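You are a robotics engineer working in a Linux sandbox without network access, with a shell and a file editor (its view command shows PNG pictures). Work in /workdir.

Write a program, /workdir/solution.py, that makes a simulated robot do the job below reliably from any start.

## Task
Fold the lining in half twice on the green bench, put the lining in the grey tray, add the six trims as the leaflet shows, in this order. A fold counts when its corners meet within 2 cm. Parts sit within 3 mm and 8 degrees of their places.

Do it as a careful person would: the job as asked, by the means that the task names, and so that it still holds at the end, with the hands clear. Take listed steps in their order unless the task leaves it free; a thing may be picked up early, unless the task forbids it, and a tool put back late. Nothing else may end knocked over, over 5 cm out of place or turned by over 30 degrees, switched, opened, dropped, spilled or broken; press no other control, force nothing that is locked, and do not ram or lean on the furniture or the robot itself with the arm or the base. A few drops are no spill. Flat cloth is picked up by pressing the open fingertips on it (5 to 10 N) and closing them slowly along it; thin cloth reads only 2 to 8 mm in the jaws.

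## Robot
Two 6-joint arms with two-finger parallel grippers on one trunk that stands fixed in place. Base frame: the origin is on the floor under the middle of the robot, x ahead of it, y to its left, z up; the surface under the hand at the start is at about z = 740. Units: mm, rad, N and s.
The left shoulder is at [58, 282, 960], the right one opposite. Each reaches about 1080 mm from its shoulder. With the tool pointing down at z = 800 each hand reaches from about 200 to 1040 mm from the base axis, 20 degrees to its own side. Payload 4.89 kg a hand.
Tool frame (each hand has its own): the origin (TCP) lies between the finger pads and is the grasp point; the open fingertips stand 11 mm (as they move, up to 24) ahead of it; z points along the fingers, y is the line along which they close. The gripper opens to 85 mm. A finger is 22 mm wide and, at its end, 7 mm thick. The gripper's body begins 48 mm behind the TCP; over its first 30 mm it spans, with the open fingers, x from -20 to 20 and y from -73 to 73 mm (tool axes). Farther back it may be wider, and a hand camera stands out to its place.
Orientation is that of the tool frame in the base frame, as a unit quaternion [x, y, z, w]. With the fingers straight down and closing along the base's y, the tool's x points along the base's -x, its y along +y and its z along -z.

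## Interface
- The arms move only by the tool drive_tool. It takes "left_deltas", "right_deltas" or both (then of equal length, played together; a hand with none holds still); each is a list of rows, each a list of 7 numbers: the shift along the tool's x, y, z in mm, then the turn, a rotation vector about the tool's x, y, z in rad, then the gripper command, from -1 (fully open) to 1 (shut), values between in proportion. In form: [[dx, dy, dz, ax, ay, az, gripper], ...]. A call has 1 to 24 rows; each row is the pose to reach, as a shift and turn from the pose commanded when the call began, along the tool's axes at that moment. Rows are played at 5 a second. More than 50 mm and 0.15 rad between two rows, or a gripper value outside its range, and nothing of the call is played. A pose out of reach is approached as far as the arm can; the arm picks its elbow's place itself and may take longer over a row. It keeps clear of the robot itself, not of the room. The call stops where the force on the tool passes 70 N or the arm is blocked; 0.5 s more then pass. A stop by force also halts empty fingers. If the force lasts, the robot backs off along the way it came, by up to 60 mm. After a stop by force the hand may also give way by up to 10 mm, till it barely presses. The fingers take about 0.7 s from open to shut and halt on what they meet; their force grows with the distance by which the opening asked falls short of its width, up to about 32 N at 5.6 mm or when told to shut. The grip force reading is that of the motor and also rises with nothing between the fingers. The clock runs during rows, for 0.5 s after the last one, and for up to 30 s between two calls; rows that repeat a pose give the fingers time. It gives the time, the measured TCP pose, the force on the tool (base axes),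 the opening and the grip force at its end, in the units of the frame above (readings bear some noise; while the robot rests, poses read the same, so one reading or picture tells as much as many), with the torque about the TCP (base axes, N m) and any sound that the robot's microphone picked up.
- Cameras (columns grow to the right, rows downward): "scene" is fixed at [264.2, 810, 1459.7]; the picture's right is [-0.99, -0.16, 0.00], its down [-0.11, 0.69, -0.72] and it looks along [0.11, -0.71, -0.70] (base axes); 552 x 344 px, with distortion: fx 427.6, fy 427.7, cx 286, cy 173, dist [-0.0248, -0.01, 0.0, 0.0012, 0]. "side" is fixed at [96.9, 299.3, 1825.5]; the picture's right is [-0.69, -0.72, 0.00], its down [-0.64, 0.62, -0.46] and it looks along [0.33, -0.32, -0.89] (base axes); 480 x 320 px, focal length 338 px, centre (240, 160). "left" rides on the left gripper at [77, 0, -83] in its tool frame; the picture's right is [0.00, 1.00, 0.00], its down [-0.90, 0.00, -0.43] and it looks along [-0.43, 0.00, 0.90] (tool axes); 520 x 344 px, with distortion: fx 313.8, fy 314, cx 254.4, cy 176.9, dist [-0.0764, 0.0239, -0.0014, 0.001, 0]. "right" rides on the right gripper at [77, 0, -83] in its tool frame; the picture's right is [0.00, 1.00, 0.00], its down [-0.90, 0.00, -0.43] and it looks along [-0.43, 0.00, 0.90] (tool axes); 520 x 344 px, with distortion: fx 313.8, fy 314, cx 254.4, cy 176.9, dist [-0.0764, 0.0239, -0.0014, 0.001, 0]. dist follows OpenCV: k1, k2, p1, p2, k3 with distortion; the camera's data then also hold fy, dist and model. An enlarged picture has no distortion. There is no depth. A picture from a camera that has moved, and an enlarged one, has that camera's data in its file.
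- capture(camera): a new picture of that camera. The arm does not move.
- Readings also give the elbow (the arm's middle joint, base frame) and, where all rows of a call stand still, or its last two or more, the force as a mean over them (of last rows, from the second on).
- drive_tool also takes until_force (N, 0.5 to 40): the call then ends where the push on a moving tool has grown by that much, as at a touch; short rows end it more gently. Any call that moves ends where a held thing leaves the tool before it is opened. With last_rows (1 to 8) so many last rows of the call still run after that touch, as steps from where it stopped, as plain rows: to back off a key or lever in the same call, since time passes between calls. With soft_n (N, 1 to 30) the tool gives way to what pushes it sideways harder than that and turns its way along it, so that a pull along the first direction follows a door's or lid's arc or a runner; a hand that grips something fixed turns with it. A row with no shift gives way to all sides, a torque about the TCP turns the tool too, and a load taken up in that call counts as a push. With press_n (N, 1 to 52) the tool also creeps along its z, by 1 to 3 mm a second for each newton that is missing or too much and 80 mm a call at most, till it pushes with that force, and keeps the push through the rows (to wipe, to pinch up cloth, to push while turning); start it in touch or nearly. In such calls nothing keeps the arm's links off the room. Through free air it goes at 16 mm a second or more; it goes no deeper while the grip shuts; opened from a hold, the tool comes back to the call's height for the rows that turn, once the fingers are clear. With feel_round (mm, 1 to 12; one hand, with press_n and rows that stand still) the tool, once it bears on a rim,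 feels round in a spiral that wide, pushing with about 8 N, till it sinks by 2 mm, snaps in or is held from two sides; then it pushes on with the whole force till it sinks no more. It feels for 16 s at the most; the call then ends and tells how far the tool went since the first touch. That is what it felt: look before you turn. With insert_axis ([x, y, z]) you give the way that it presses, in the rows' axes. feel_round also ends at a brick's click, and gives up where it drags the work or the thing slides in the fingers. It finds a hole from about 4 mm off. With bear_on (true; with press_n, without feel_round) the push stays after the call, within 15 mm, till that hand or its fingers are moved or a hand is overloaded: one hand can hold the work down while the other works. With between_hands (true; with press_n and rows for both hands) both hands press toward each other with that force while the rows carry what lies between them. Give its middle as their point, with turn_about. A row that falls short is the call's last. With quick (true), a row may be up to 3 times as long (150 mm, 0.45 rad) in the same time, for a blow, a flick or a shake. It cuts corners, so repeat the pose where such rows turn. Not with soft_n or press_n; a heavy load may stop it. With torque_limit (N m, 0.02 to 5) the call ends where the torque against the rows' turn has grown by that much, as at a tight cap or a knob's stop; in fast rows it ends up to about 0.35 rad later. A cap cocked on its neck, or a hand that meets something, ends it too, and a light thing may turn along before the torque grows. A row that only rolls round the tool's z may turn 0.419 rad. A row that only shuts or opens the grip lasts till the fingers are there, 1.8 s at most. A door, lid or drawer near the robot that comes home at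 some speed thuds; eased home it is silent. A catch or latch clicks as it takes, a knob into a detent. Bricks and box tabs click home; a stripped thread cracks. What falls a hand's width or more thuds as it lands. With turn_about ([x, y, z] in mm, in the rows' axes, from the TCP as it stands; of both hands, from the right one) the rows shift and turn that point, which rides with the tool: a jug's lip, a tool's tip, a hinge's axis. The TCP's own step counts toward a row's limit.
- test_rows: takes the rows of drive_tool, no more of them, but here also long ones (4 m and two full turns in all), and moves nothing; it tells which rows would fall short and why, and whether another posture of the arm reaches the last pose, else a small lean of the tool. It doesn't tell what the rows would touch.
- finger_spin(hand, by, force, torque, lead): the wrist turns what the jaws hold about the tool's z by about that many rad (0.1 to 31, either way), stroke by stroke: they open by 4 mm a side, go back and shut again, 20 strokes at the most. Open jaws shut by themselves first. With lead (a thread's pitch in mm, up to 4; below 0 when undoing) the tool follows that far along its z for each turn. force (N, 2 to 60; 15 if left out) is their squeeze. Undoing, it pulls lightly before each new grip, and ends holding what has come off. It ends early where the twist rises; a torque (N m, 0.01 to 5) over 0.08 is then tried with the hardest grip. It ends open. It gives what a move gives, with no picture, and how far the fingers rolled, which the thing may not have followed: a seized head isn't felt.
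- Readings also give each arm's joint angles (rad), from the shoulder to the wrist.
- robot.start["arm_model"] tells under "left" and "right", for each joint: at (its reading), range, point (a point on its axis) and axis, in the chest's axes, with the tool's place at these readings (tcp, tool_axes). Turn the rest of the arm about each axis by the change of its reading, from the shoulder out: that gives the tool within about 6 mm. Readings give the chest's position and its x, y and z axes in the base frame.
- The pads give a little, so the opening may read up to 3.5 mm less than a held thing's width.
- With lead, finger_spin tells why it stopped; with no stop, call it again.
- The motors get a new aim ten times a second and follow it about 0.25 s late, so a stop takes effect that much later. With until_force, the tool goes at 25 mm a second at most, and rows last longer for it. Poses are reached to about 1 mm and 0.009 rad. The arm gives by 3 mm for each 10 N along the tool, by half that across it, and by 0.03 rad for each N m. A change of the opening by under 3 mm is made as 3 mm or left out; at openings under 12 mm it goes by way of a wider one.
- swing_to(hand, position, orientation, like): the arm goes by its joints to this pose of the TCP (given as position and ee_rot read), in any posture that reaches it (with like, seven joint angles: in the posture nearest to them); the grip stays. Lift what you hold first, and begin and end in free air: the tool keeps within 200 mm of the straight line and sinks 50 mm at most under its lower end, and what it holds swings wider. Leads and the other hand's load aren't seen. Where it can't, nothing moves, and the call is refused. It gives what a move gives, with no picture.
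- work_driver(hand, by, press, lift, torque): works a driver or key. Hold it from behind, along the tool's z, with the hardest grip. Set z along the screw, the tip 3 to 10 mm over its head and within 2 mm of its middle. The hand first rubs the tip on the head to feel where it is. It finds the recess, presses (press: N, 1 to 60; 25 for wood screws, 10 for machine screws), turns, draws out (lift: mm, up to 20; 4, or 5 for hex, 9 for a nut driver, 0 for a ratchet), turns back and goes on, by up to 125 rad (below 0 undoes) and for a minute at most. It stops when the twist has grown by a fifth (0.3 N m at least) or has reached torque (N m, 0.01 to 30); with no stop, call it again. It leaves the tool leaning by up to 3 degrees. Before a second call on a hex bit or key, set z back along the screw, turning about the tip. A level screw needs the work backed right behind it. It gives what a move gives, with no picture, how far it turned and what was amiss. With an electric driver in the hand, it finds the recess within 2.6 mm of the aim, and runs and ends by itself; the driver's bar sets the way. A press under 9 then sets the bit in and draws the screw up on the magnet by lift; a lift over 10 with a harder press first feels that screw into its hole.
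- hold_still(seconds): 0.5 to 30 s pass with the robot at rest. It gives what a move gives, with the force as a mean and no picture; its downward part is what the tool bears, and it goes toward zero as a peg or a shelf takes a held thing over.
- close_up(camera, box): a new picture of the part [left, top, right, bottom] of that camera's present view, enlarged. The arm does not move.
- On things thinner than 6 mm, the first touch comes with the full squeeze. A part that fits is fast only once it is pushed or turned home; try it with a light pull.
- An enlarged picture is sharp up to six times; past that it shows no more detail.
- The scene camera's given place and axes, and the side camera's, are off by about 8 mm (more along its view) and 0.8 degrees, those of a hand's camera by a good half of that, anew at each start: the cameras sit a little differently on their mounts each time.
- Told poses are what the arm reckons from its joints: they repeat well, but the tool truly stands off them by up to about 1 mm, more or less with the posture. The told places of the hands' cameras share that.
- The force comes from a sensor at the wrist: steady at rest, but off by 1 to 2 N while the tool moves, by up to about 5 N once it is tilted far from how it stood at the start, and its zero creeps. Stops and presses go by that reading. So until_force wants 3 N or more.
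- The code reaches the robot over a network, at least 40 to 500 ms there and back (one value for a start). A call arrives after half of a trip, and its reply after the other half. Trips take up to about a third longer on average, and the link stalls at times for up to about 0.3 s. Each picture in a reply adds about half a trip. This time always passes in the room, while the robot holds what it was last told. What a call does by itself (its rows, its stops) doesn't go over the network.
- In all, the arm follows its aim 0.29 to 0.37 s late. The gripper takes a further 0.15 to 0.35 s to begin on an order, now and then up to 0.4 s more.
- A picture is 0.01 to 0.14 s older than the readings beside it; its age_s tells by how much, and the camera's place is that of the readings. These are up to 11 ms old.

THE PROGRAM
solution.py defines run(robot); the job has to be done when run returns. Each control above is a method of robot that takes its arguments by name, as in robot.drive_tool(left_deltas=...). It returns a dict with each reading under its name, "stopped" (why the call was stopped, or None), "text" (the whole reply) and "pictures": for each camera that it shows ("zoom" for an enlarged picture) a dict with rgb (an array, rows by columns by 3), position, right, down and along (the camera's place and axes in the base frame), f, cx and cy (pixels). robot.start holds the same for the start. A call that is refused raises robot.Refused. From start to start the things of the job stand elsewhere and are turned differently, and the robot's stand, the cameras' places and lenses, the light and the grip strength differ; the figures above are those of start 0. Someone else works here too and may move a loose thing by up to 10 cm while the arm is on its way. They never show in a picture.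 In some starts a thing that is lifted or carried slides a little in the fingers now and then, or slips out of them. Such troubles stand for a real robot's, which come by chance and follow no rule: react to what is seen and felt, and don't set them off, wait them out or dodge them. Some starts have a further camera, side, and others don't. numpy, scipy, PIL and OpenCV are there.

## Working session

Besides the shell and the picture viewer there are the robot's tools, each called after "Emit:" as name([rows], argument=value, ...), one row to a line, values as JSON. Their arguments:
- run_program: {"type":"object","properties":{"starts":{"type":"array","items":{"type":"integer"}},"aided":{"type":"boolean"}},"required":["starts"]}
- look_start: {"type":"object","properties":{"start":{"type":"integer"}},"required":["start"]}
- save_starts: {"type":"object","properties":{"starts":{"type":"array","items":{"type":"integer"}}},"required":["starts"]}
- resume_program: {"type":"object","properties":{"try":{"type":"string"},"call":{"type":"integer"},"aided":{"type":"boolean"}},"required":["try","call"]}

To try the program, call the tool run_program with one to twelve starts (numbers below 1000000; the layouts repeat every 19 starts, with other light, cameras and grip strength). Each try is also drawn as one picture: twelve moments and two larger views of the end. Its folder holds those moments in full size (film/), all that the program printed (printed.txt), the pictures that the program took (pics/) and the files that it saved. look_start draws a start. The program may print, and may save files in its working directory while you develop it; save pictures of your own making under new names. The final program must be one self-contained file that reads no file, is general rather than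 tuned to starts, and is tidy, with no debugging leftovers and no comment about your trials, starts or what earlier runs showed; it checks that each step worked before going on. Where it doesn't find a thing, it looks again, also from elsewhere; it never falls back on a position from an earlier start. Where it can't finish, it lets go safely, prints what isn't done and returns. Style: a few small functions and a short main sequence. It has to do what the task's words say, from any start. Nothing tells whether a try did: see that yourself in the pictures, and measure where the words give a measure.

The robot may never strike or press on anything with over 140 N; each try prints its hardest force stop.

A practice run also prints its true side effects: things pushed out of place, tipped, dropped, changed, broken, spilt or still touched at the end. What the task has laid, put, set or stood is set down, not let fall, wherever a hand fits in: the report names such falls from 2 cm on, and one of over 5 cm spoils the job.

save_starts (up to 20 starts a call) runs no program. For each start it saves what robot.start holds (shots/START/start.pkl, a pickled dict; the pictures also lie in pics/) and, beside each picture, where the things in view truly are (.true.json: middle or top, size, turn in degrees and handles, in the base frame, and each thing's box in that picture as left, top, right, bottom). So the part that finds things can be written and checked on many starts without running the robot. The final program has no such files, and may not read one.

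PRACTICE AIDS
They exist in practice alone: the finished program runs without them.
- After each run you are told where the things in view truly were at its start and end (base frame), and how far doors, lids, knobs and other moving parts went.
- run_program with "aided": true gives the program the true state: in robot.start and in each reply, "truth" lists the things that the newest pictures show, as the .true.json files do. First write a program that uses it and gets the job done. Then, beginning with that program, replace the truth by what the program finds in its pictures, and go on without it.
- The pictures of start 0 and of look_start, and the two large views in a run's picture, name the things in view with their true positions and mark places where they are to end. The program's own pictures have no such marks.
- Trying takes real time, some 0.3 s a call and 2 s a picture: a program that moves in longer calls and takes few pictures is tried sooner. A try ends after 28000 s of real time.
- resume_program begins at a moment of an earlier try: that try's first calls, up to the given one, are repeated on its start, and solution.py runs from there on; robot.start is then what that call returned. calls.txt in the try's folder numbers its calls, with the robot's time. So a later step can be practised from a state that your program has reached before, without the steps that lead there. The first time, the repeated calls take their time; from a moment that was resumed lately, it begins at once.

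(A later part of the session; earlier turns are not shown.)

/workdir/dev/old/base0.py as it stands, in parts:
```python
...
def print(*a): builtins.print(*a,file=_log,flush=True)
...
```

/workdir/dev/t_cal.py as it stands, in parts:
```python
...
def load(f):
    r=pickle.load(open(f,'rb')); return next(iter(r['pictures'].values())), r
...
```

Emit:
run_program(starts=[437,438,440,441,442,443,444,446,448,450,452,454], aided=true)

```text
start 437: the program ran to its end; ended at 465 s after 272 calls; force stops 0; side effects: none; picture: runs/060_start437/film.png
truly, at the start (base frame, mm): lining middle [407.0, -355.0, 753.0], its own corners [[380.0, -401.0, 741.0], [317.0, -346.0, 741.0], [361.0, -203.0, 741.0], [522.0, -417.0, 741.0]], 38% lying open; green bench top [620.0, 125.0, 740.0], turned 90.0 degrees; grey tray top [360.0, 170.0, 746.0], turned -90.0 degrees; small webbing roll middle [540.0, 433.0, 761.0], turned -9.0 degrees; small thread cone middle [466.0, 446.0, 788.0], turned -84.0 degrees; zip tape roll middle [418.0, 368.0, 764.0], turned -84.0 degrees; wound bobbin middle [406.0, 421.0, 755.0], turned 35.0 degrees; wound bobbin middle [357.0, 361.0, 755.0], turned -50.0 degrees; strap buckle middle [247.0, 392.0, 755.0], turned 75.0 degrees; tray leaflet middle [690.0, -10.0, 873.0], turned -90.0 degrees; grey tray middle [420.0, 170.0, 774.0], turned -90.0 degrees; roll of pouch cloth middle [854.0, -400.0, 782.0], turned -180.0 degrees; trims board middle [400.0, 401.0, 747.0], turned -84.0 degrees
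truly, at the end (base frame, mm): lining middle [407.0, -355.0, 753.0], its own corners [[380.0, -401.0, 741.0], [317.0, -346.0, 741.0], [361.0, -203.0, 741.0], [522.0, -417.0, 741.0]], 38% lying open; green bench top [620.0, 125.0, 740.0], turned 90.0 degrees; grey tray top [358.0, 170.0, 746.0], turned -90.0 degrees; small webbing roll middle [548.0, 254.0, 770.0], turned -34.0 degrees; small thread cone middle [552.0, 169.0, 797.0], turned -116.0 degrees; zip tape roll middle [547.0, 85.0, 773.0], turned 179.0 degrees; wound bobbin middle [492.0, 265.0, 764.0], turned 10.0 degrees; wound bobbin middle [492.0, 210.0, 764.0], turned -74.0 degrees; strap buckle middle [494.0, 125.0, 764.0], turned 90.0 degrees; grey tray middle [418.0, 170.0, 774.0], turned -90.0 degrees; tray leaflet middle [690.0, -10.0, 873.0], turned -90.0 degrees; trims board middle [400.0, 401.0, 747.0], turned -84.0 degrees

start 438: the program ran to its end; ended at 476 s after 334 calls; force stops 0; side effects: none; picture: runs/060_start438/film.png
truly, at the start (base frame, mm): lining middle [535.0, -412.0, 753.0], its own corners [[492.0, -449.0, 741.0], [447.0, -378.0, 741.0], [543.0, -260.0, 741.0], [618.0, -510.0, 741.0]], 39% lying open; green bench top [670.0, 75.0, 740.0], turned 90.0 degrees; grey tray top [410.0, 120.0, 746.0], turned -90.0 degrees; small webbing roll middle [586.0, 300.0, 761.0], turned -94.0 degrees; small thread cone middle [585.0, 474.0, 759.0], turned 177.0 degrees; zip tape roll middle [476.0, 308.0, 764.0], turned -94.0 degrees; wound bobbin middle [457.0, 366.0, 755.0], turned 154.0 degrees; wound bobbin middle [401.0, 367.0, 755.0], turned 131.0 degrees; strap buckle middle [313.0, 346.0, 757.0], turned -23.0 degrees; grey tray middle [470.0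, 120.0, 774.0], turned -90.0 degrees; trims board middle [464.0, 344.0, 747.0], turned -94.0 degrees; tray leaflet middle [740.0, -60.0, 873.0], turned -90.0 degrees
truly, at the end (base frame, mm): lining middle [535.0, -412.0, 753.0], its own corners [[492.0, -449.0, 741.0], [447.0, -378.0, 741.0], [543.0, -260.0, 741.0], [618.0, -510.0, 741.0]], 39% lying open; green bench top [670.0, 75.0, 740.0], turned 90.0 degrees; grey tray top [406.0, 120.0, 746.0], turned -90.0 degrees; small webbing roll middle [596.0, 203.0, 770.0], turned -107.0 degrees; small thread cone middle [599.0, 118.0, 797.0], turned 104.0 degrees; zip tape roll middle [595.0, 34.0, 773.0], turned -139.0 degrees; wound bobbin middle [541.0, 215.0, 764.0], turned 114.0 degrees; wound bobbin middle [541.0, 159.0, 764.0], turned 107.0 degrees; strap buckle middle [540.0, 74.0, 764.0], turned -90.0 degrees; grey tray middle [466.0, 120.0, 774.0], turned -90.0 degrees; tray leaflet middle [740.0, -60.0, 873.0], turned -90.0 degrees; trims board middle [464.0, 344.0, 747.0], turned -94.0 degrees

start 440: the program ran to its end; ended at 399 s after 311 calls; force stops 0; side effects: none; picture: runs/060_start440/film.png
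truly, at the start (base frame, mm): lining middle [524.0, -470.0, 755.0], its own corners [[510.0, -512.0, 741.0], [435.0, -485.0, 744.0], [473.0, -320.0, 741.0], [630.0, -528.0, 741.0]], 36% lying open; green bench top [720.0, 25.0, 740.0], turned 90.0 degrees; grey tray top [460.0, 70.0, 746.0], turned -90.0 degrees; small webbing roll middle [608.0, 373.0, 760.0], turned -4.0 degrees; small thread cone middle [434.0, 339.0, 788.0], turned 68.0 degrees; zip tape roll middle [547.0, 258.0, 764.0], turned -88.0 degrees; wound bobbin middle [497.0, 314.0, 755.0], turned 154.0 degrees; wound bobbin middle [479.0, 265.0, 755.0], turned -88.0 degrees; strap buckle middle [360.0, 263.0, 753.0], turned -165.0 degrees; trims board middle [531.0, 292.0, 747.0], turned -88.0 degrees; grey tray middle [520.0, 70.0, 774.0], turned -90.0 degrees; tray leaflet middle [790.0, -110.0, 873.0], turned -90.0 degrees
truly, at the end (base frame, mm): lining middle [524.0, -470.0, 755.0], its own corners [[510.0, -512.0, 741.0], [435.0, -485.0, 744.0], [473.0, -320.0, 741.0], [630.0, -528.0, 741.0]], 36% lying open; green bench top [720.0, 25.0, 740.0], turned 90.0 degrees; grey tray top [457.0, 71.0, 746.0], turned -90.0 degrees; small webbing roll middle [648.0, 154.0, 770.0], turned -113.0 degrees; small thread cone middle [650.0, 69.0, 797.0], turned 47.0 degrees; zip tape roll middle [646.0, -16.0, 773.0], turned -129.0 degrees; wound bobbin middle [592.0, 110.0, 764.0], turned 143.0 degrees; wound bobbin middle [592.0, 165.0, 764.0], turned -94.0 degrees; strap buckle middle [592.0, 26.0, 764.0], turned 90.0 degrees; grey tray middle [517.0, 70.0, 774.0], turned -90.0 degrees; tray leaflet middle [790.0, -110.0, 873.0], turned -90.0 degrees; trims board middle [531.0, 292.0, 747.0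], turned -88.0 degrees

start 441: the program ran to its end; ended at 353 s after 270 calls; force stops 0; side effects: none; picture: runs/060_start441/film.png
truly, at the start (base frame, mm): lining middle [366.0, -433.0, 759.0], its own corners [[320.0, -468.0, 741.0], [298.0, -389.0, 747.0], [323.0, -369.0, 760.0], [451.0, -514.0, 741.0]], 27% lying open; green bench top [620.0, 125.0, 740.0], turned 90.0 degrees; grey tray top [360.0, 170.0, 746.0], turned -90.0 degrees; small webbing roll middle [543.0, 357.0, 761.0], turned 56.0 degrees; small thread cone middle [482.0, 448.0, 788.0], turned -81.0 degrees; zip tape roll middle [435.0, 351.0, 764.0], turned 38.0 degrees; wound bobbin middle [394.0, 424.0, 755.0], turned -47.0 degrees; wound bobbin middle [351.0, 334.0, 755.0], turned 75.0 degrees; strap buckle middle [274.0, 421.0, 759.0], turned -33.0 degrees; tray leaflet middle [691.0, -38.0, 873.0], turned -90.0 degrees; grey tray middle [420.0, 170.0, 774.0], turned -90.0 degrees; trims board middle [396.0, 383.0, 747.0], turned -91.0 degrees; roll of pouch cloth middle [854.0, -400.0, 782.0], turned -180.0 degrees
truly, at the end (base frame, mm): lining middle [366.0, -433.0, 759.0], its own corners [[320.0, -468.0, 741.0], [298.0, -389.0, 747.0], [323.0, -369.0, 760.0], [451.0, -514.0, 741.0]], 27% lying open; green bench top [620.0, 125.0, 740.0], turned 90.0 degrees; grey tray top [357.0, 170.0, 746.0], turned -90.0 degrees; small webbing roll middle [547.0, 255.0, 770.0], turned 44.0 degrees; small thread cone middle [550.0, 170.0, 797.0], turned -111.0 degrees; zip tape roll middle [546.0, 85.0, 773.0], turned -16.0 degrees; wound bobbin middle [491.0, 265.0, 764.0], turned -73.0 degrees; wound bobbin middle [491.0, 210.0, 764.0], turned 4.0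 degrees; strap buckle middle [492.0, 125.0, 764.0], turned -90.0 degrees; grey tray middle [417.0, 170.0, 774.0], turned -90.0 degrees; tray leaflet middle [691.0, -38.0, 873.0], turned -90.0 degrees; trims board middle [396.0, 383.0, 747.0], turned -91.0 degrees

start 442: the program ran to its end; ended at 607 s after 375 calls; force stops 0; side effects: none; picture: runs/060_start442/film.png
truly, at the start (base frame, mm): lining middle [456.0, -364.0, 753.0], its own corners [[418.0, -397.0, 741.0], [369.0, -333.0, 741.0], [444.0, -219.0, 741.0], [556.0, -455.0, 741.0]], 38% lying open; green bench top [620.0, 125.0, 740.0], turned 90.0 degrees; grey tray top [360.0, 170.0, 746.0], turned -90.0 degrees; small webbing roll middle [545.0, 360.0, 761.0], turned -87.0 degrees; small thread cone middle [517.0, 528.0, 759.0], turned -20.0 degrees; zip tape roll middle [421.0, 362.0, 764.0], turned 98.0 degrees; wound bobbin middle [363.0, 426.0, 755.0], turned -87.0 degrees; wound bobbin middle [336.0, 363.0, 755.0], turned 163.0 degrees; strap buckle middle [274.0, 382.0, 758.0], turned 118.0 degrees; tray leaflet middle [690.0, -10.0, 873.0], turned -90.0 degrees; trims board middle [418.0, 389.0, 747.0], turned -87.0 degrees; grey tray middle [420.0, 170.0, 774.0], turned -90.0 degrees
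truly, at the end (base frame, mm): lining middle [456.0, -364.0, 753.0], its own corners [[418.0, -397.0, 741.0], [369.0, -333.0, 741.0], [444.0, -219.0, 741.0], [556.0, -455.0, 741.0]], 38% lying open; grey tray top [360.0, 171.0, 746.0], turned -90.0 degrees; small webbing roll middle [550.0, 257.0, 770.0], turned -98.0 degrees; small thread cone middle [553.0, 171.0, 797.0], turned -33.0 degrees; zip tape roll middle [550.0, 87.0, 773.0], turned 35.0 degrees; wound bobbin middle [494.0, 212.0, 764.0], turned -126.0 degrees; wound bobbin middle [493.0, 267.0, 764.0], turned 108.0 degrees; strap buckle middle [444.0, 359.0, 755.0], turned -173.0 degrees; trims board middle [418.0, 389.0, 747.0], turned -87.0 degrees; grey tray middle [420.0, 171.0, 774.0], turned -90.0 degrees

start 443: the program ran to its end; ended at 638 s after 421 calls; force stops 0; side effects: none; picture: runs/060_start443/film.png
truly, at the start (base frame, mm): lining middle [458.0, -534.0, 754.0], its own corners [[429.0, -572.0, 741.0], [367.0, -522.0, 742.0], [404.0, -438.0, 749.0], [570.0, -592.0, 741.0]], 33% lying open; green bench top [620.0, 25.0, 740.0], turned 90.0 degrees; grey tray top [360.0, 70.0, 746.0], turned -90.0 degrees; small webbing roll middle [564.0, 312.0, 761.0], turned 98.0 degrees; small thread cone middle [442.0, 431.0, 759.0], turned -173.0 degrees; zip tape roll middle [418.0, 240.0, 764.0], turned -80.0 degrees; wound bobbin middle [317.0, 251.0, 755.0], turned -170.0 degrees; wound bobbin middle [321.0, 328.0, 755.0], turned 23.0 degrees; strap buckle middle [245.0, 306.0, 752.0], turned -90.0 degrees; grey tray middle [420.0, 70.0, 774.0], turned -90.0 degrees; trims board middle [415.0, 290.0, 747.0], turned -90.0 degrees; tray leaflet middle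 [690.0, -110.0, 873.0], turned -90.0 degrees
truly, at the end (base frame, mm): lining middle [458.0, -534.0, 754.0], its own corners [[429.0, -572.0, 741.0], [367.0, -522.0, 742.0], [404.0, -438.0, 749.0], [570.0, -592.0, 741.0]], 33% lying open; grey tray top [360.0, 72.0, 746.0], turned -90.0 degrees; small webbing roll middle [548.0, 158.0, 770.0], turned 120.0 degrees; small thread cone middle [553.0, 74.0, 797.0], turned 100.0 degrees; zip tape roll middle [551.0, -13.0, 773.0], turned -65.0 degrees; wound bobbin middle [493.0, 168.0, 764.0], turned 131.0 degrees; wound bobbin middle [493.0, 113.0, 764.0], turned -18.0 degrees; strap buckle middle [242.0, 307.0, 751.0], turned -90.0 degrees; trims board middle [415.0, 291.0, 747.0], turned -90.0 degrees

start 444: the program ran to its end; ended at 365 s after 273 calls; force stops 0; side effects: none; picture: runs/060_start444/film.png
truly, at the start (base frame, mm): lining middle [359.0, -552.0, 758.0], its own corners [[320.0, -564.0, 741.0], [282.0, -499.0, 750.0], [344.0, -476.0, 791.0], [409.0, -660.0, 741.0]], 29% lying open; green bench top [620.0, 25.0, 740.0], turned 90.0 degrees; small webbing roll middle [563.0, 351.0, 761.0], turned -111.0 degrees; small thread cone middle [469.0, 333.0, 788.0], turned -87.0 degrees; zip tape roll middle [418.0, 257.0, 764.0], turned -87.0 degrees; wound bobbin middle [400.0, 317.0, 755.0], turned -38.0 degrees; wound bobbin middle [349.0, 264.0, 755.0], turned -87.0 degrees; strap buckle middle [271.0, 353.0, 755.0], turned 64.0 degrees; grey tray middle [420.0, 70.0, 774.0], turned -90.0 degrees; tray leaflet middle [690.0, -110.0, 873.0], turned -90.0 degrees; trims board middle [401.0, 291.0, 747.0], turned -87.0 degrees; roll of pouch cloth middle [854.0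, -500.0, 782.0], turned -180.0 degrees
truly, at the end (base frame, mm): lining middle [359.0, -552.0, 758.0], its own corners [[320.0, -564.0, 741.0], [282.0, -499.0, 750.0], [344.0, -476.0, 791.0], [409.0, -660.0, 741.0]], 29% lying open; green bench top [620.0, 25.0, 740.0], turned 90.0 degrees; grey tray top [357.0, 71.0, 746.0], turned -90.0 degrees; small webbing roll middle [547.0, 155.0, 770.0], turned -125.0 degrees; small thread cone middle [550.0, 71.0, 797.0], turned -145.0 degrees; zip tape roll middle [547.0, -15.0, 773.0], turned -110.0 degrees; wound bobbin middle [491.0, 110.0, 764.0], turned -59.0 degrees; wound bobbin middle [492.0, 166.0, 764.0], turned -105.0 degrees; strap buckle middle [493.0, 25.0, 764.0], turned -90.0 degrees; grey tray middle [417.0, 70.0, 774.0], turned -90.0 degrees; tray leaflet middle [690.0, -110.0, 873.0], turned -90.0 degrees; trims board middle [401.0, 291.0, 747.0], turned -87.0 degrees

start 446: the program ran to its end; ended at 385 s after 270 calls; force stops 0; side effects: none; picture: runs/060_start446/film.png
truly, at the start (base frame, mm): lining middle [388.0, -389.0, 755.0], its own corners [[360.0, -418.0, 741.0], [300.0, -370.0, 745.0], [356.0, -286.0, 741.0], [481.0, -476.0, 741.0]], 32% lying open; green bench top [620.0, 175.0, 740.0], turned 90.0 degrees; grey tray top [360.0, 220.0, 746.0], turned -90.0 degrees; small webbing roll middle [570.0, 451.0, 761.0], turned 163.0 degrees; small thread cone middle [461.0, 476.0, 788.0], turned -113.0 degrees; zip tape roll middle [417.0, 391.0, 764.0], turned -4.0 degrees; wound bobbin middle [399.0, 465.0, 755.0], turned 105.0 degrees; wound bobbin middle [362.0, 415.0, 755.0], turned -90.0 degrees; strap buckle middle [279.0, 424.0, 759.0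], turned 163.0 degrees; tray leaflet middle [690.0, 40.0, 873.0], turned -90.0 degrees; trims board middle [415.0, 440.0, 747.0], turned -90.0 degrees; grey tray middle [420.0, 220.0, 774.0], turned -90.0 degrees
truly, at the end (base frame, mm): lining middle [388.0, -389.0, 755.0], its own corners [[360.0, -418.0, 741.0], [300.0, -370.0, 745.0], [356.0, -286.0, 741.0], [481.0, -476.0, 741.0]], 32% lying open; green bench top [620.0, 175.0, 740.0], turned 90.0 degrees; grey tray top [356.0, 220.0, 746.0], turned -90.0 degrees; small webbing roll middle [546.0, 305.0, 770.0], turned 143.0 degrees; small thread cone middle [550.0, 220.0, 797.0], turned -151.0 degrees; zip tape roll middle [546.0, 135.0, 773.0], turned 9.0 degrees; wound bobbin middle [490.0, 260.0, 764.0], turned 77.0 degrees; wound bobbin middle [490.0, 315.0, 764.0], turned -115.0 degrees; strap buckle middle [491.0, 176.0, 764.0], turned 89.0 degrees; grey tray middle [416.0, 220.0, 774.0], turned -90.0 degrees; tray leaflet middle [690.0, 40.0, 873.0], turned -90.0 degrees; trims board middle [415.0, 440.0, 747.0], turned -90.0 degrees

start 448: the program ran to its end; ended at 498 s after 324 calls; force stops 0; side effects: none; picture: runs/060_start448/film.png
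truly, at the start (base frame, mm): lining middle [388.0, -415.0, 755.0], its own corners [[344.0, -440.0, 741.0], [321.0, -399.0, 762.0], [378.0, -278.0, 741.0], [446.0, -497.0, 742.0]], 33% lying open; green bench top [620.0, 125.0, 740.0], turned 90.0 degrees; grey tray top [360.0, 170.0, 746.0], turned -90.0 degrees; small webbing roll middle [564.0, 363.0, 761.0], turned -71.0 degrees; small thread cone middle [534.0, 444.0, 788.0], turned 84.0 degrees; zip tape roll middle [414.0, 367.0, 764.0], turned -91.0 degrees; wound bobbin middle [392.0, 429.0, 755.0], turned -50.0 degrees; wound bobbin middle [346.0, 378.0, 755.0], turned -91.0 degrees; strap buckle middle [249.0, 362.0, 755.0], turned 133.0 degrees; tray leaflet middle [690.0, -10.0, 873.0], turned -90.0 degrees; roll of pouch cloth middle [854.0, -400.0, 782.0], turned -180.0 degrees; trims board middle [400.0, 402.0, 747.0], turned -91.0 degrees; grey tray middle [420.0, 170.0, 774.0], turned -90.0 degrees; roll of pouch cloth middle [969.0, -410.0, 790.0], turned -180.0 degrees
truly, at the end (base frame, mm): lining middle [388.0, -415.0, 755.0], its own corners [[344.0, -440.0, 741.0], [321.0, -399.0, 762.0], [378.0, -278.0, 741.0], [446.0, -497.0, 742.0]], 33% lying open; green bench top [620.0, 125.0, 740.0], turned 90.0 degrees; grey tray top [357.0, 170.0, 746.0], turned -90.0 degrees; small webbing roll middle [547.0, 254.0, 770.0], turned -74.0 degrees; small thread cone middle [550.0, 169.0, 797.0], turned 50.0 degrees; zip tape roll middle [547.0, 84.0, 773.0], turned 156.0 degrees; wound bobbin middle [492.0, 210.0, 764.0], turned -82.0 degrees; wound bobbin middle [491.0, 265.0, 764.0], turned -101.0 degrees; strap buckle middle [493.0, 124.0, 764.0], turned -90.0 degrees; grey tray middle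 [417.0, 170.0, 774.0], turned -90.0 degrees; tray leaflet middle [690.0, -10.0, 873.0], turned -90.0 degrees; trims board middle [400.0, 402.0, 747.0], turned -91.0 degrees

start 450: the program ran to its end; ended at 411 s after 298 calls; force stops 0; side effects: none; picture: runs/060_start450/film.png
truly, at the start (base frame, mm): lining middle [448.0, -456.0, 754.0], its own corners [[422.0, -498.0, 741.0], [353.0, -455.0, 741.0], [413.0, -302.0, 741.0], [549.0, -519.0, 741.0]], 37% lying open; green bench top [620.0, 125.0, 740.0], turned 90.0 degrees; grey tray top [360.0, 170.0, 746.0], turned -90.0 degrees; small webbing roll middle [539.0, 377.0, 761.0], turned 18.0 degrees; small thread cone middle [550.0, 485.0, 784.0], turned 137.0 degrees; zip tape roll middle [397.0, 363.0, 764.0], turned 83.0 degrees; wound bobbin middle [425.0, 426.0, 755.0], turned 8.0 degrees; wound bobbin middle [328.0, 362.0, 755.0], turned -126.0 degrees; strap buckle middle [265.0, 361.0, 755.0], turned -177.0 degrees; tray leaflet middle [690.0, -10.0, 873.0], turned -90.0 degrees; grey tray middle [420.0, 170.0, 774.0], turned -90.0 degrees; roll of pouch cloth middle [854.0, -400.0, 782.0], turned -180.0 degrees; trims board middle [414.0, 404.0, 747.0], turned -94.0 degrees; roll of pouch cloth middle [969.0, -410.0, 790.0], turned -180.0 degrees
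truly, at the end (base frame, mm): lining middle [448.0, -456.0, 754.0], its own corners [[422.0, -498.0, 741.0], [353.0, -455.0, 741.0], [413.0, -302.0, 741.0], [549.0, -519.0, 741.0]], 37% lying open; green bench top [620.0, 125.0, 740.0], turned 90.0 degrees; grey tray top [360.0, 172.0, 746.0], turned -91.0 degrees; small webbing roll middle [551.0, 254.0, 770.0], turned 11.0 degrees; small thread cone middle [553.0, 169.0, 797.0], turned 39.0 degrees; zip tape roll middle [548.0, 85.0, 773.0], turned 34.0 degrees; wound bobbin middle [496.0, 265.0, 764.0], turned -56.0 degrees; wound bobbin middle [495.0, 210.0, 764.0], turned 149.0 degrees; strap buckle middle [494.0, 125.0, 764.0], turned 90.0 degrees; grey tray middle [420.0, 171.0, 774.0], turned -91.0 degrees; tray leaflet middle [690.0, -10.0, 873.0], turned -90.0 degrees; trims board middle [414.0, 404.0, 747.0], turned -94.0 degrees

start 452: the program ran to its end; ended at 466 s after 292 calls; force stops 0; side effects: none; picture: runs/060_start452/film.png
truly, at the start (base frame, mm): lining middle [479.0, -492.0, 757.0], its own corners [[443.0, -518.0, 741.0], [434.0, -497.0, 758.0], [440.0, -371.0, 741.0], [587.0, -550.0, 741.0]], 31% lying open; green bench top [670.0, 75.0, 740.0], turned 90.0 degrees; grey tray top [410.0, 120.0, 746.0], turned -90.0 degrees; small webbing roll middle [611.0, 299.0, 761.0], turned -123.0 degrees; small thread cone middle [539.0, 429.0, 784.0], turned -84.0 degrees; zip tape roll middle [480.0, 305.0, 764.0], turned -90.0 degrees; wound bobbin middle [370.0, 293.0, 755.0], turned 114.0 degrees; wound bobbin middle [411.0, 358.0, 755.0], turned -111.0 degrees; strap buckle middle [332.0, 344.0, 760.0], turned -177.0 degrees; grey tray middle [470.0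, 120.0, 774.0], turned -90.0 degrees; trims board middle [465.0, 340.0, 747.0], turned -90.0 degrees; tray leaflet middle [740.0, -60.0, 873.0], turned -90.0 degrees
truly, at the end (base frame, mm): lining middle [479.0, -492.0, 757.0], its own corners [[443.0, -518.0, 741.0], [434.0, -497.0, 758.0], [440.0, -371.0, 741.0], [587.0, -550.0, 741.0]], 31% lying open; green bench top [670.0, 75.0, 740.0], turned 90.0 degrees; grey tray top [410.0, 120.0, 746.0], turned -90.0 degrees; small webbing roll middle [600.0, 206.0, 770.0], turned -128.0 degrees; small thread cone middle [602.0, 121.0, 797.0], turned -139.0 degrees; zip tape roll middle [600.0, 36.0, 773.0], turned -135.0 degrees; wound bobbin middle [544.0, 161.0, 764.0], turned 134.0 degrees; wound bobbin middle [543.0, 216.0, 764.0], turned -174.0 degrees; strap buckle middle [544.0, 75.0, 764.0], turned -90.0 degrees; grey tray middle [470.0, 121.0, 774.0], turned -90.0 degrees; tray leaflet middle [740.0, -60.0, 873.0], turned -90.0 degrees; trims board middle [464.0, 340.0, 747.0], turned -90.0 degrees

start 454: the program ran to its end; ended at 381 s after 275 calls; force stops 0; side effects: none; picture: runs/060_start454/film.png
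truly, at the start (base frame, mm): lining middle [485.0, -383.0, 756.0], its own corners [[445.0, -404.0, 741.0], [433.0, -383.0, 754.0], [452.0, -308.0, 743.0], [557.0, -458.0, 741.0]], 26% lying open; green bench top [620.0, 125.0, 740.0], turned 90.0 degrees; grey tray top [360.0, 170.0, 746.0], turned -90.0 degrees; small webbing roll middle [543.0, 357.0, 761.0], turned -89.0 degrees; small thread cone middle [447.0, 481.0, 784.0], turned -148.0 degrees; zip tape roll middle [425.0, 341.0, 764.0], turned -79.0 degrees; wound bobbin middle [363.0, 428.0, 755.0], turned -89.0 degrees; wound bobbin middle [364.0, 363.0, 755.0], turned -89.0 degrees; strap buckle middle [275.0, 368.0, 758.0], turned 126.0 degrees; grey tray middle [420.0, 170.0, 774.0], turned -90.0 degrees; trims board middle [417.0, 389.0, 747.0], turned -89.0 degrees; tray leaflet middle [692.0, -66.0, 873.0], turned -90.0 degrees
truly, at the end (base frame, mm): lining middle [485.0, -383.0, 756.0], its own corners [[445.0, -404.0, 741.0], [433.0, -383.0, 754.0], [452.0, -308.0, 743.0], [557.0, -458.0, 741.0]], 26% lying open; green bench top [620.0, 125.0, 740.0], turned 90.0 degrees; grey tray top [356.0, 170.0, 746.0], turned -90.0 degrees; small webbing roll middle [546.0, 256.0, 770.0], turned -98.0 degrees; small thread cone middle [549.0, 171.0, 797.0], turned 113.0 degrees; zip tape roll middle [546.0, 86.0, 773.0], turned -179.0 degrees; wound bobbin middle [490.0, 266.0, 764.0], turned -117.0 degrees; wound bobbin middle [490.0, 211.0, 764.0], turned -117.0 degrees; strap buckle middle [491.0, 126.0, 764.0], turned 90.0 degrees; grey tray middle [416.0, 170.0, 774.0], turned -90.0 degrees; tray leaflet middle [692.0, -66.0, 873.0], turned -90.0 degrees; trims board middle [417.0, 389.0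, 747.0], turned -89.0 degrees
```

```bash
cd /workdir; for d in runs/060_*; do echo == ${d##*start} $(grep VARIANT $d/log.txt) $(grep -E "RESULT|failed|aside|felt" $d/log.txt | sed -E 's/.*\] failed/F:/; s/.*\] aside.*/A/; s/.*felt \{\}.*/p/; s/.*felt.*/S/; s/RESULT ([a-z]{3}).* ([0-9]+)\.[0-9]/\1@\2/' | tr '\n' ' '); done
```

```text
== 437 VARIANT 0 web@105 thr@167 zip@227 bob@286 bob@343 A p S buc@460
== 438 VARIANT 1 web@85 A thr@201 F: the zip tape roll has been moved zip@278 bob@327 p S bob@381 A p buc@472
== 440 VARIANT 3 p web@85 thr@133 zip@179 F: the bobbin has been moved F: the bobbin has slipped out of the fingers p bob@292 bob@342 p S buc@396
== 441 VARIANT 4 web@82 thr@131 zip@177 bob@224 bob@268 A buc@350
== 442 VARIANT 5 web@100 A thr@206 F: the zip tape roll has been moved zip@291 p bob@350 A F: the bobbin has slipped out of the fingers bob@501 A F: an arm could not get where it had to F: an arm could not get where it had to F: an arm could not get where it had to F: an arm could not get where it had to F: an arm could not get where it had to F: an arm could not get where it had to F: an arm could not get where it had to F: an arm could not get where it had to F: an arm could not get where it had to F: an arm could not get where it had to F: an arm could not get where it had to RESULT FAILED the buckle could not be put in its place
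== 443 VARIANT 6 web@92 A thr@198 p S zip@271 A p S bob@367 A bob@456 F: an arm could not get where it had to F: an arm could not get where it had to F: an arm could not get where it had to F: an arm could not get where it had to F: an arm could not get where it had to F: an arm could not get where it had to RESULT CRASH Traceback (most recent call last): add_trim(rig, tray, KIT[:done]); log('RESULT', KIT[done][0].name, rig.state['clock'])
== 444 VARIANT 7 web@82 thr@130 zip@177 bob@222 p bob@269 A p S buc@362
== 446 VARIANT 9 web@90 thr@143 zip@194 bob@243 bob@291 A buc@382
== 448 VARIANT 11 web@98 thr@154 F: the zip tape roll has slipped out of the fingers zip@263 bob@315 F: the bobbin has been moved bob@395 A buc@494
== 450 VARIANT 13 web@82 thr@131 zip@178 A bob@260 bob@303 A p S buc@407
== 452 VARIANT 15 web@101 F: the thread cone has been moved thr@190 zip@245 p bob@302 p bob@358 A p buc@461
== 454 VARIANT 17 p web@87 thr@137 zip@186 p bob@235 p bob@283 A p S buc@378
```

```bash
cd /workdir; for s in 442 443; do echo == $s; grep -B9 -A6 -m1 "failed an arm" runs/060_start$s/log.txt | cut -c1-420; done; for s in 437 441 446 454 438; do echo == $s; tail -16 runs/060_start$s/log.txt | grep -v '!call' | grep -A20 "\] seat " | cut -c1-250; done
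```

```text
== 442
  [333 s111 t533] gripped 0.76 32.3
  [333 s111 t533] aside 6.77 [405.9 537.8 766.8] [-0.3  0.4 -0.9] -60.0
    !call 335 drive_tool [('until_force', 4)] stopped=stopped in row 1 (left hand): the force on the tool changed by as much as w []
  [354 s117 t566] guess <buc 0.48 [401.4 545.1 748. ] t2 err[ 0.4 -1.9  2. ] t0> <buc 0.46 [401.2 547.7 745.5] t2 err[ 0.2  0.7 -0.5] t0>
  [354 s117 t566] grasp 0 5.35 -240.05 166.69
  [356 s118 t573] again <buc 0.52 [399.4 547.  743.2] t1 err[-1.6 -0.  -2.8] t0> [-1.8 -0.8 -2.3]
  [358 s118 t578] gripped 0.22 32.3
  [358 s118 t578] seat -89.8 5.81
    !call 359 drive_tool [] stopped=None ['left hand out of reach, approached as far as the arm can: row 12 (row 12: joint 6 at its end (1 is at the shoulder); short by 11.0 mm and 0.07 rad)']
  [359 s118 t582] failed an arm could not get where it had to
    !call 360 drive_tool [('until_force', 4)] stopped=stopped in row 2 (left hand): the force on the tool changed by as much as w []
    !call 365 drive_tool [] stopped=None ['left hand out of reach, approached as far as the arm can: row 1 (row 1: joint 6 at its end (1 is at the shoulder); short by 14.0 mm and 0.14 rad)']
  [365 s118 t594] failed an arm could not get where it had to
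    !call 366 drive_tool [] stopped=None ['left hand out of reach, approached as far as the arm can: row 1 (row 1: joint 6 at its end (1 is at the shoulder); short by 14.0 mm and 0.14 rad)']
  [366 s118 t595] failed an arm could not get where it had to
    !call 367 drive_tool [] stopped=None ['left hand out of reach, approached as far as the arm can: row 1 (row 1: joint 6 at its end (1 is at the shoulder); short by 14.0 mm and 0.14 rad)']
== 443
  [282 s92 t438] inhand <bob 0.67 [493.5 170.5 803.2] t5 err[0.5 1.5 1.2] t2> [ 1.1  1.5 13. ] [-0.2  0.  13.7] [ 4.4 -0.7] 1.62
  [282 s92 t438] tray <tra 0.34 [419.9  73.  758.5] t0 err[ -0.1   1.  -15.5] t0 y0.2/0.0> [ 0.3 -0.1 -0.3]
  [284 s92 t442] down2 [-0.3 -0.8  0.4] [-0.5 -0.3  3.9] False
  [296 s96 t456] seated <tra 0.50 [419.6  73.3 758.3] t0 err[ -0.4   1.3 -15.7] t0 y0.3/0.0> <bob 0.49 [492.8 169.6 764. ] t1 err[-0.2  1.6 -0. ] t0> [-0.2  0.8 -0.1] 0.86
RESULT bobbin 456.0
  [311 s102 t474] guess <buc 0.52 [241.  307.9 749.9] t12 err[-1.   0.9 -1.1] t19> <buc 0.41 [242.  308.2 750.7] t19 err[-0.   1.2 -0.3] t19>
  [311 s102 t474] grasp 100 387.84 -0.09 58.14
  [313 s103 t479] again <buc 0.51 [244.  308.2 746.7] t22 err[ 2.   1.2 -4.3] t19> [ 1.9 -0.  -4.1]
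    !call 314 drive_tool [('until_force', 5)] stopped=None ["left hand out of reach, approached as far as the arm can: row 1 (row 1: the arm would meet the robot's body; short by 24.0 mm and 0.0 rad)", "left hand out of reach, approached as far as the arm can: row 1 (row 1: the arm would meet the robot's body; short by 24.0 mm and 0.0 rad)"]
  [314 s103 t481] failed an arm could not get where it had to
  [332 s109 t503] guess <buc 0.53 [240.7 307.8 748.9] t15 err[-1.3  0.8 -2.1] t19> <buc 0.40 [242.2 308.3 750.6] t20 err[ 0.2  1.3 -0.4] t19>
  [332 s109 t503] grasp 100 489.12 0.31 59.28
  [334 s110 t508] again <buc 0.55 [242.5 308.4 750. ] t23 err[ 0.5  1.4 -1. ] t19> [ 0.2 -0.3 -0.6]
    !call 335 drive_tool [('until_force', 5)] stopped=None ["left hand out of reach, approached as far as the arm can: row 1 (row 1: the arm would meet the robot's body; short by 30.0 mm and 0.0 rad)", "left hand out of reach, approached as far as the arm can: row 1 (row 1: the arm would meet the robot's body; short by 30.0 mm and 0.0 rad)"]
  [335 s110 t510] failed an arm could not get where it had to
  [353 s116 t532] guess <buc 0.52 [239.4 307.9 742.7] t11 err[-2.6  0.9 -8.3] t19> <buc 0.42 [242.2 307.8 751.9] t19 err[0.2 0.8 0.9] t19>
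== 437
  [252 s85 t423] seat -269.94 6.56
  [255 s86 t430] inhand <buc 0.56 [494.4 127.5 782.8] t3 err[-0.6  2.5 -5.2] t2> [-2.6  0.5 19.2] [-0.6 -0.  14.6] [-2.5  0.2] 1.62
  [255 s86 t430] tray <tra 0.43 [420.1 170.  756.6] t0 err[  0.1  -0.  -17.4] t0 y0.2/0.0> [-0.2  0.2  0.1]
  [257 s86 t434] down2 [ 0.2 -0.3  5.6] [0.3 1.4 1. ] True
  [258 s86 t438] felt {} [ 0.3 -0.5  5.2] [0.7 1.1 7.7]
  [259 s86 t443] felt {'feel_round': 4} [ 1.2  2.6 -2.2] [-1.   0.6  1. ]
  [271 s90 t461] seated <tra 0.52 [418.5 170.  757.3] t0 err[  0.5   0.  -16.7] t0 y-0.2/0.0> <buc 0.51 [494.3 125.9 762.5] t1 err[ 0.3  0.9 -1.5] t0> [1.  1.2 0. ] 0.39
RESULT buckle 460.6
== 441
  [252 s85 t328] seat -89.9 5.98
  [255 s86 t334] inhand <buc 0.49 [493.5 124.6 787.4] t0 err[-0.5 -1.4 -2.6] t0> [-1.4 -0.  16. ] [-0.  -0.  14.9] [-0.2  0.5] 0.34
  [255 s86 t334] tray <tra 0.35 [419.8 170.  757. ] t0 err[ -0.2  -0.  -17. ] t0 y0.1/0.0> [ 0.3 -0.4  0.1]
  [257 s86 t337] down2 [-0.   0.5  0.8] [ 0.6 -0.5  0.7] True
  [269 s90 t351] seated <tra 0.52 [416.8 170.6 756.8] t0 err[ -0.2   0.6 -17.2] t0 y-0.3/0.0> <buc 0.51 [491.7 126.5 762.5] t3 err[-0.3  1.5 -1.5] t0> [0.3 1.6 0.6] 0.55
RESULT buckle 350.9
== 446
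  [252 s85 t358] seat -89.88 6.03
  [255 s86 t364] inhand <buc 0.51 [495.7 175.7 788.6] t1 err[ 0.7 -0.3 -0.4] t1> [-1.  -0.2 14.9] [ 0.  -0.  14.8] [-1.6  0.3] 0.77
  [255 s86 t364] tray <tra 0.31 [419.8 221.2 757.8] t0 err[  0.8   1.2 -16.2] t0 y-0.2/0.0> [-0.5 -0.1  0.1]
  [257 s86 t368] down2 [0.1 0.1 0.7] [-0.5  0.2  0.3] True
  [269 s90 t382] seated <tra 0.52 [417.1 221.3 757.9] t0 err[  1.1   1.3 -16.1] t0 y-0.1/0.0> <buc 0.53 [492.  177.3 763.3] t2 err[ 1.   1.3 -0.7] t0> [0.2 1.2 0.3] -0.33
RESULT buckle 382.1
== 454
  [255 s85 t347] seat -89.66 6.29
  [258 s86 t353] inhand <buc 0.51 [493.1 127.7 785.9] t3 err[ 0.1  0.7 -2.1] t0> [-1.3  1.4 15.1] [ 0.3 -0.  14.4] [-2.7  0.3] 1.6
  [258 s86 t353] tray <tra 0.35 [419.7 172.5 755.3] t0 err[  0.7   0.5 -18.7] t0 y0.4/0.0> [ 2.  -0.9 -1.8]
  [260 s86 t356] down2 [-0.   0.6 10.6] [0.2 0.1 1.5] True
  [261 s86 t360] felt {} [ 0.3  0.4 10.5] [-1.8  1.5 10.8]
  [262 s86 t364] felt {'feel_round': 4} [-1.9 -0.6  2.7] [-0.4  0.7  2.1]
  [274 s90 t378] seated <tra 0.51 [414.2 171.3 756. ] t0 err[ -1.8   1.3 -18. ] t0 y-0.0/0.0> <buc 0.52 [489.7 127.9 762.3] t3 err[-1.3  1.9 -1.7] t0> [0.7 1.8 1.1] -0.17
RESULT buckle 378.1
== 438
  [315 s107 t445] seat -89.99 6.07
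  [318 s108 t452] inhand <buc 0.52 [543.2  72.2 788.9] t2 err[-0.8 -0.8 -2.1] t1> [-1.2 -0.9 14.8] [ 0.1 -0.  14.9] [-0.3 -1.9] 1.46
  [318 s108 t452] tray <tra 0.35 [468.6 119.4 756.8] t0 err[ -1.4  -0.6 -17.2] t0 y0.1/0.0> [-0.7  0.8  0. ]
  [320 s108 t455] down2 [ 0.1 -0.5  8.1] [ 0.7 -0.2  0.2] True
  [321 s108 t458] felt {} [ 0.8 -0.3 -0. ] [-1.3  1.5 10.3]
  [333 s112 t473] seated <tra 0.56 [465.2 118.9 756.8] t0 err[ -0.8  -1.1 -17.2] t0 y-0.4/0.0> <buc 0.56 [539.3  72.4 762.7] t1 err[-0.7 -1.6 -1.3] t0> [-0.5 -1.   0.8] 0.16
RESULT buckle 472.8
```

```bash
cd /workdir; grep -l test_rows dev/*.py dev/old/*.py | head; grep -h -A6 test_rows dev/old/*.py | head -50; ls runs | head -5; grep -rh -m3 -iE "would fall|would be reached|all .* reach" runs/00[0-9]*/printed.txt runs/0[0-5]*/log.txt 2>/dev/null | cut -c1-400 | head -8; python3 -c "
import pickle
s=pickle.load(open('shots/0/start.pkl','rb'))
for h in ('left','right'): print([(j['range']) for j in s['arm_model'][h]['joints']] if 'joints' in s['arm_model'][h] else s['arm_model'][h])
"
```

```text
dev/dbg.py
dev/old/e5.py
        try: return robot.test_rows(**{hand + '_deltas': rows})
        except robot.Refused as e: return {'text': 'REF ' + str(e)}
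    print(test('right', [240, -420, 765], tool()), file=out)
    print(test('right', [440, -420, 765], tool()), file=out)
    for hand, y in (('right', -420), ('left', 392)):
        for yaw, lean in [(0, 0), (90, 0), (-90, 0), (170, 0), (0, -20), (0, 20)]:
            for x in (240, 260, 280, 300, 330, 360):
002_start0
003_start0
004_start0
004_start2
004_start4
{'stopped': None, 'text': "right hand would fall short: row 2 (row 2: the arm would meet the robot's body; short by 91.0 mm and 0.0 rad; no clear posture reaches the last pose from here; it does with the tool turned by [-0.192, 0.192, 0.0] rad about the base axes)", 'right hand would fall short': "row 2 (row 2: the arm would meet the robot's body; short by 91.0 mm and 0.0 rad; no clear posture rea
right 0 0 240 right hand would fall short: row 2 (row 2: the arm would meet the robot's body; short by 91.0 mm and 0.0 rad; no clear posture reaches the last pose f
right 0 0 260 right hand would fall short: row 2 (row 2: the arm would meet the robot's body; short by 77.0 mm and 0.0 rad; another posture of the arm reaches the l
    !call 55 drive_tool [] stopped=None ['left hand out of reach, approached as far as the arm can: row 4 (row 4: the arm would meet the other arm; short by 48.0 mm and 0.0 rad)']
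    !call 64 drive_tool [] stopped=None ['left hand out of reach, approached as far as the arm can: row 15 (row 15: the arm would meet the other arm; short by 45.0 mm and 0.087 rad)']
    !call 65 drive_tool [] stopped=None ['left hand out of reach, approached as far as the arm can: row 1 (row 1: the arm would meet the other arm; short by 41.0 mm and 0.052 rad)']
    !call 64 drive_tool [] stopped=None ['left hand out of reach, approached as far as the arm can: row 15 (row 15: the arm would meet the other arm; short by 43.0 mm and 0.087 rad)']
    !call 65 drive_tool [] stopped=None ['left hand out of reach, approached as far as the arm can: row 1 (row 1: the arm would meet the other arm; short by 37.0 mm and 0.052 rad)']
{'at': [0.01326, 0.16563, 0.0, 1.70484, 1.87082, 1.57027, 0.01379], 'range': [[-2.96706, 2.96706], [-1.65806, 1.95477], [0.0, 0.0], [0.03491, 2.86234], [-1.15192, 4.76475], [-2.96706, 2.96706], [-3.05433, 3.05433]], 'point': [[60.0, 420.0, 0.0], [58.2, 282.0, 0.0], [58.2, 282.0, 0.0], [130.0, 412.1, 419.2], [504.5, 407.1, 303.5], [502.8, 280.1, 303.5], [602.8, 278.7, 203.5]], 'axis': [[0.0, 0.0, -1.0], [0.0132, 0.9999, 0.0], [0.0, 0.0, 0.0], [0.0132, 0.9999, 0.0], [-0.0132, -0.9999, 0.0], [0.9999, -0.0132, 0.0003], [-0.0003, 0.0006, 1.0]], 'slides': [False, False, False, False, False, False, False], 'tcp': [602.9, 278.7, 61.5], 'tool_axes': [[-1.0, -0.0005, -0.0003], [-0.0005, 1.0, -0.0006], [0.0003, -0.0006, -1.0]]}
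{'at': [0.21345, 0.22166, 0.0, 1.63293, 1.85389, 1.57202, 0.21345], 'range': [[-2.96706, 2.96706], [-1.65806, 1.95477], [0.0, 0.0], [0.03491, 2.86234], [-1.15192, 4.76475], [-2.96706, 2.96706], [-3.05433, 3.05433]], 'point': [[60.0, -420.0, 0.0], [30.8, -285.1, 0.0], [30.8, -285.1, 0.0], [149.8, -393.4, 414.6], [517.6, -313.7, 304.9], [490.7, -189.6, 304.9], [588.4, -168.5, 204.8]], 'axis': [[0.0, 0.0, 1.0], [-0.2118, 0.9773, 0.0], [0.0, 0.0, 0.0], [-0.2118, 0.9773, 0.0], [0.2118, -0.9773, 0.0], [-0.9773, -0.2118, 0.0006], [-0.0003, -0.0014, -1.0]], 'slides': [False, False, False, False, False, False, False], 'tcp': [588.4, -168.7, 62.8], 'tool_axes': [[-1.0, 0.0001, 0.0003], [0.0001, 1.0, -0.0014], [-0.0003, -0.0014, -1.0]]}
```

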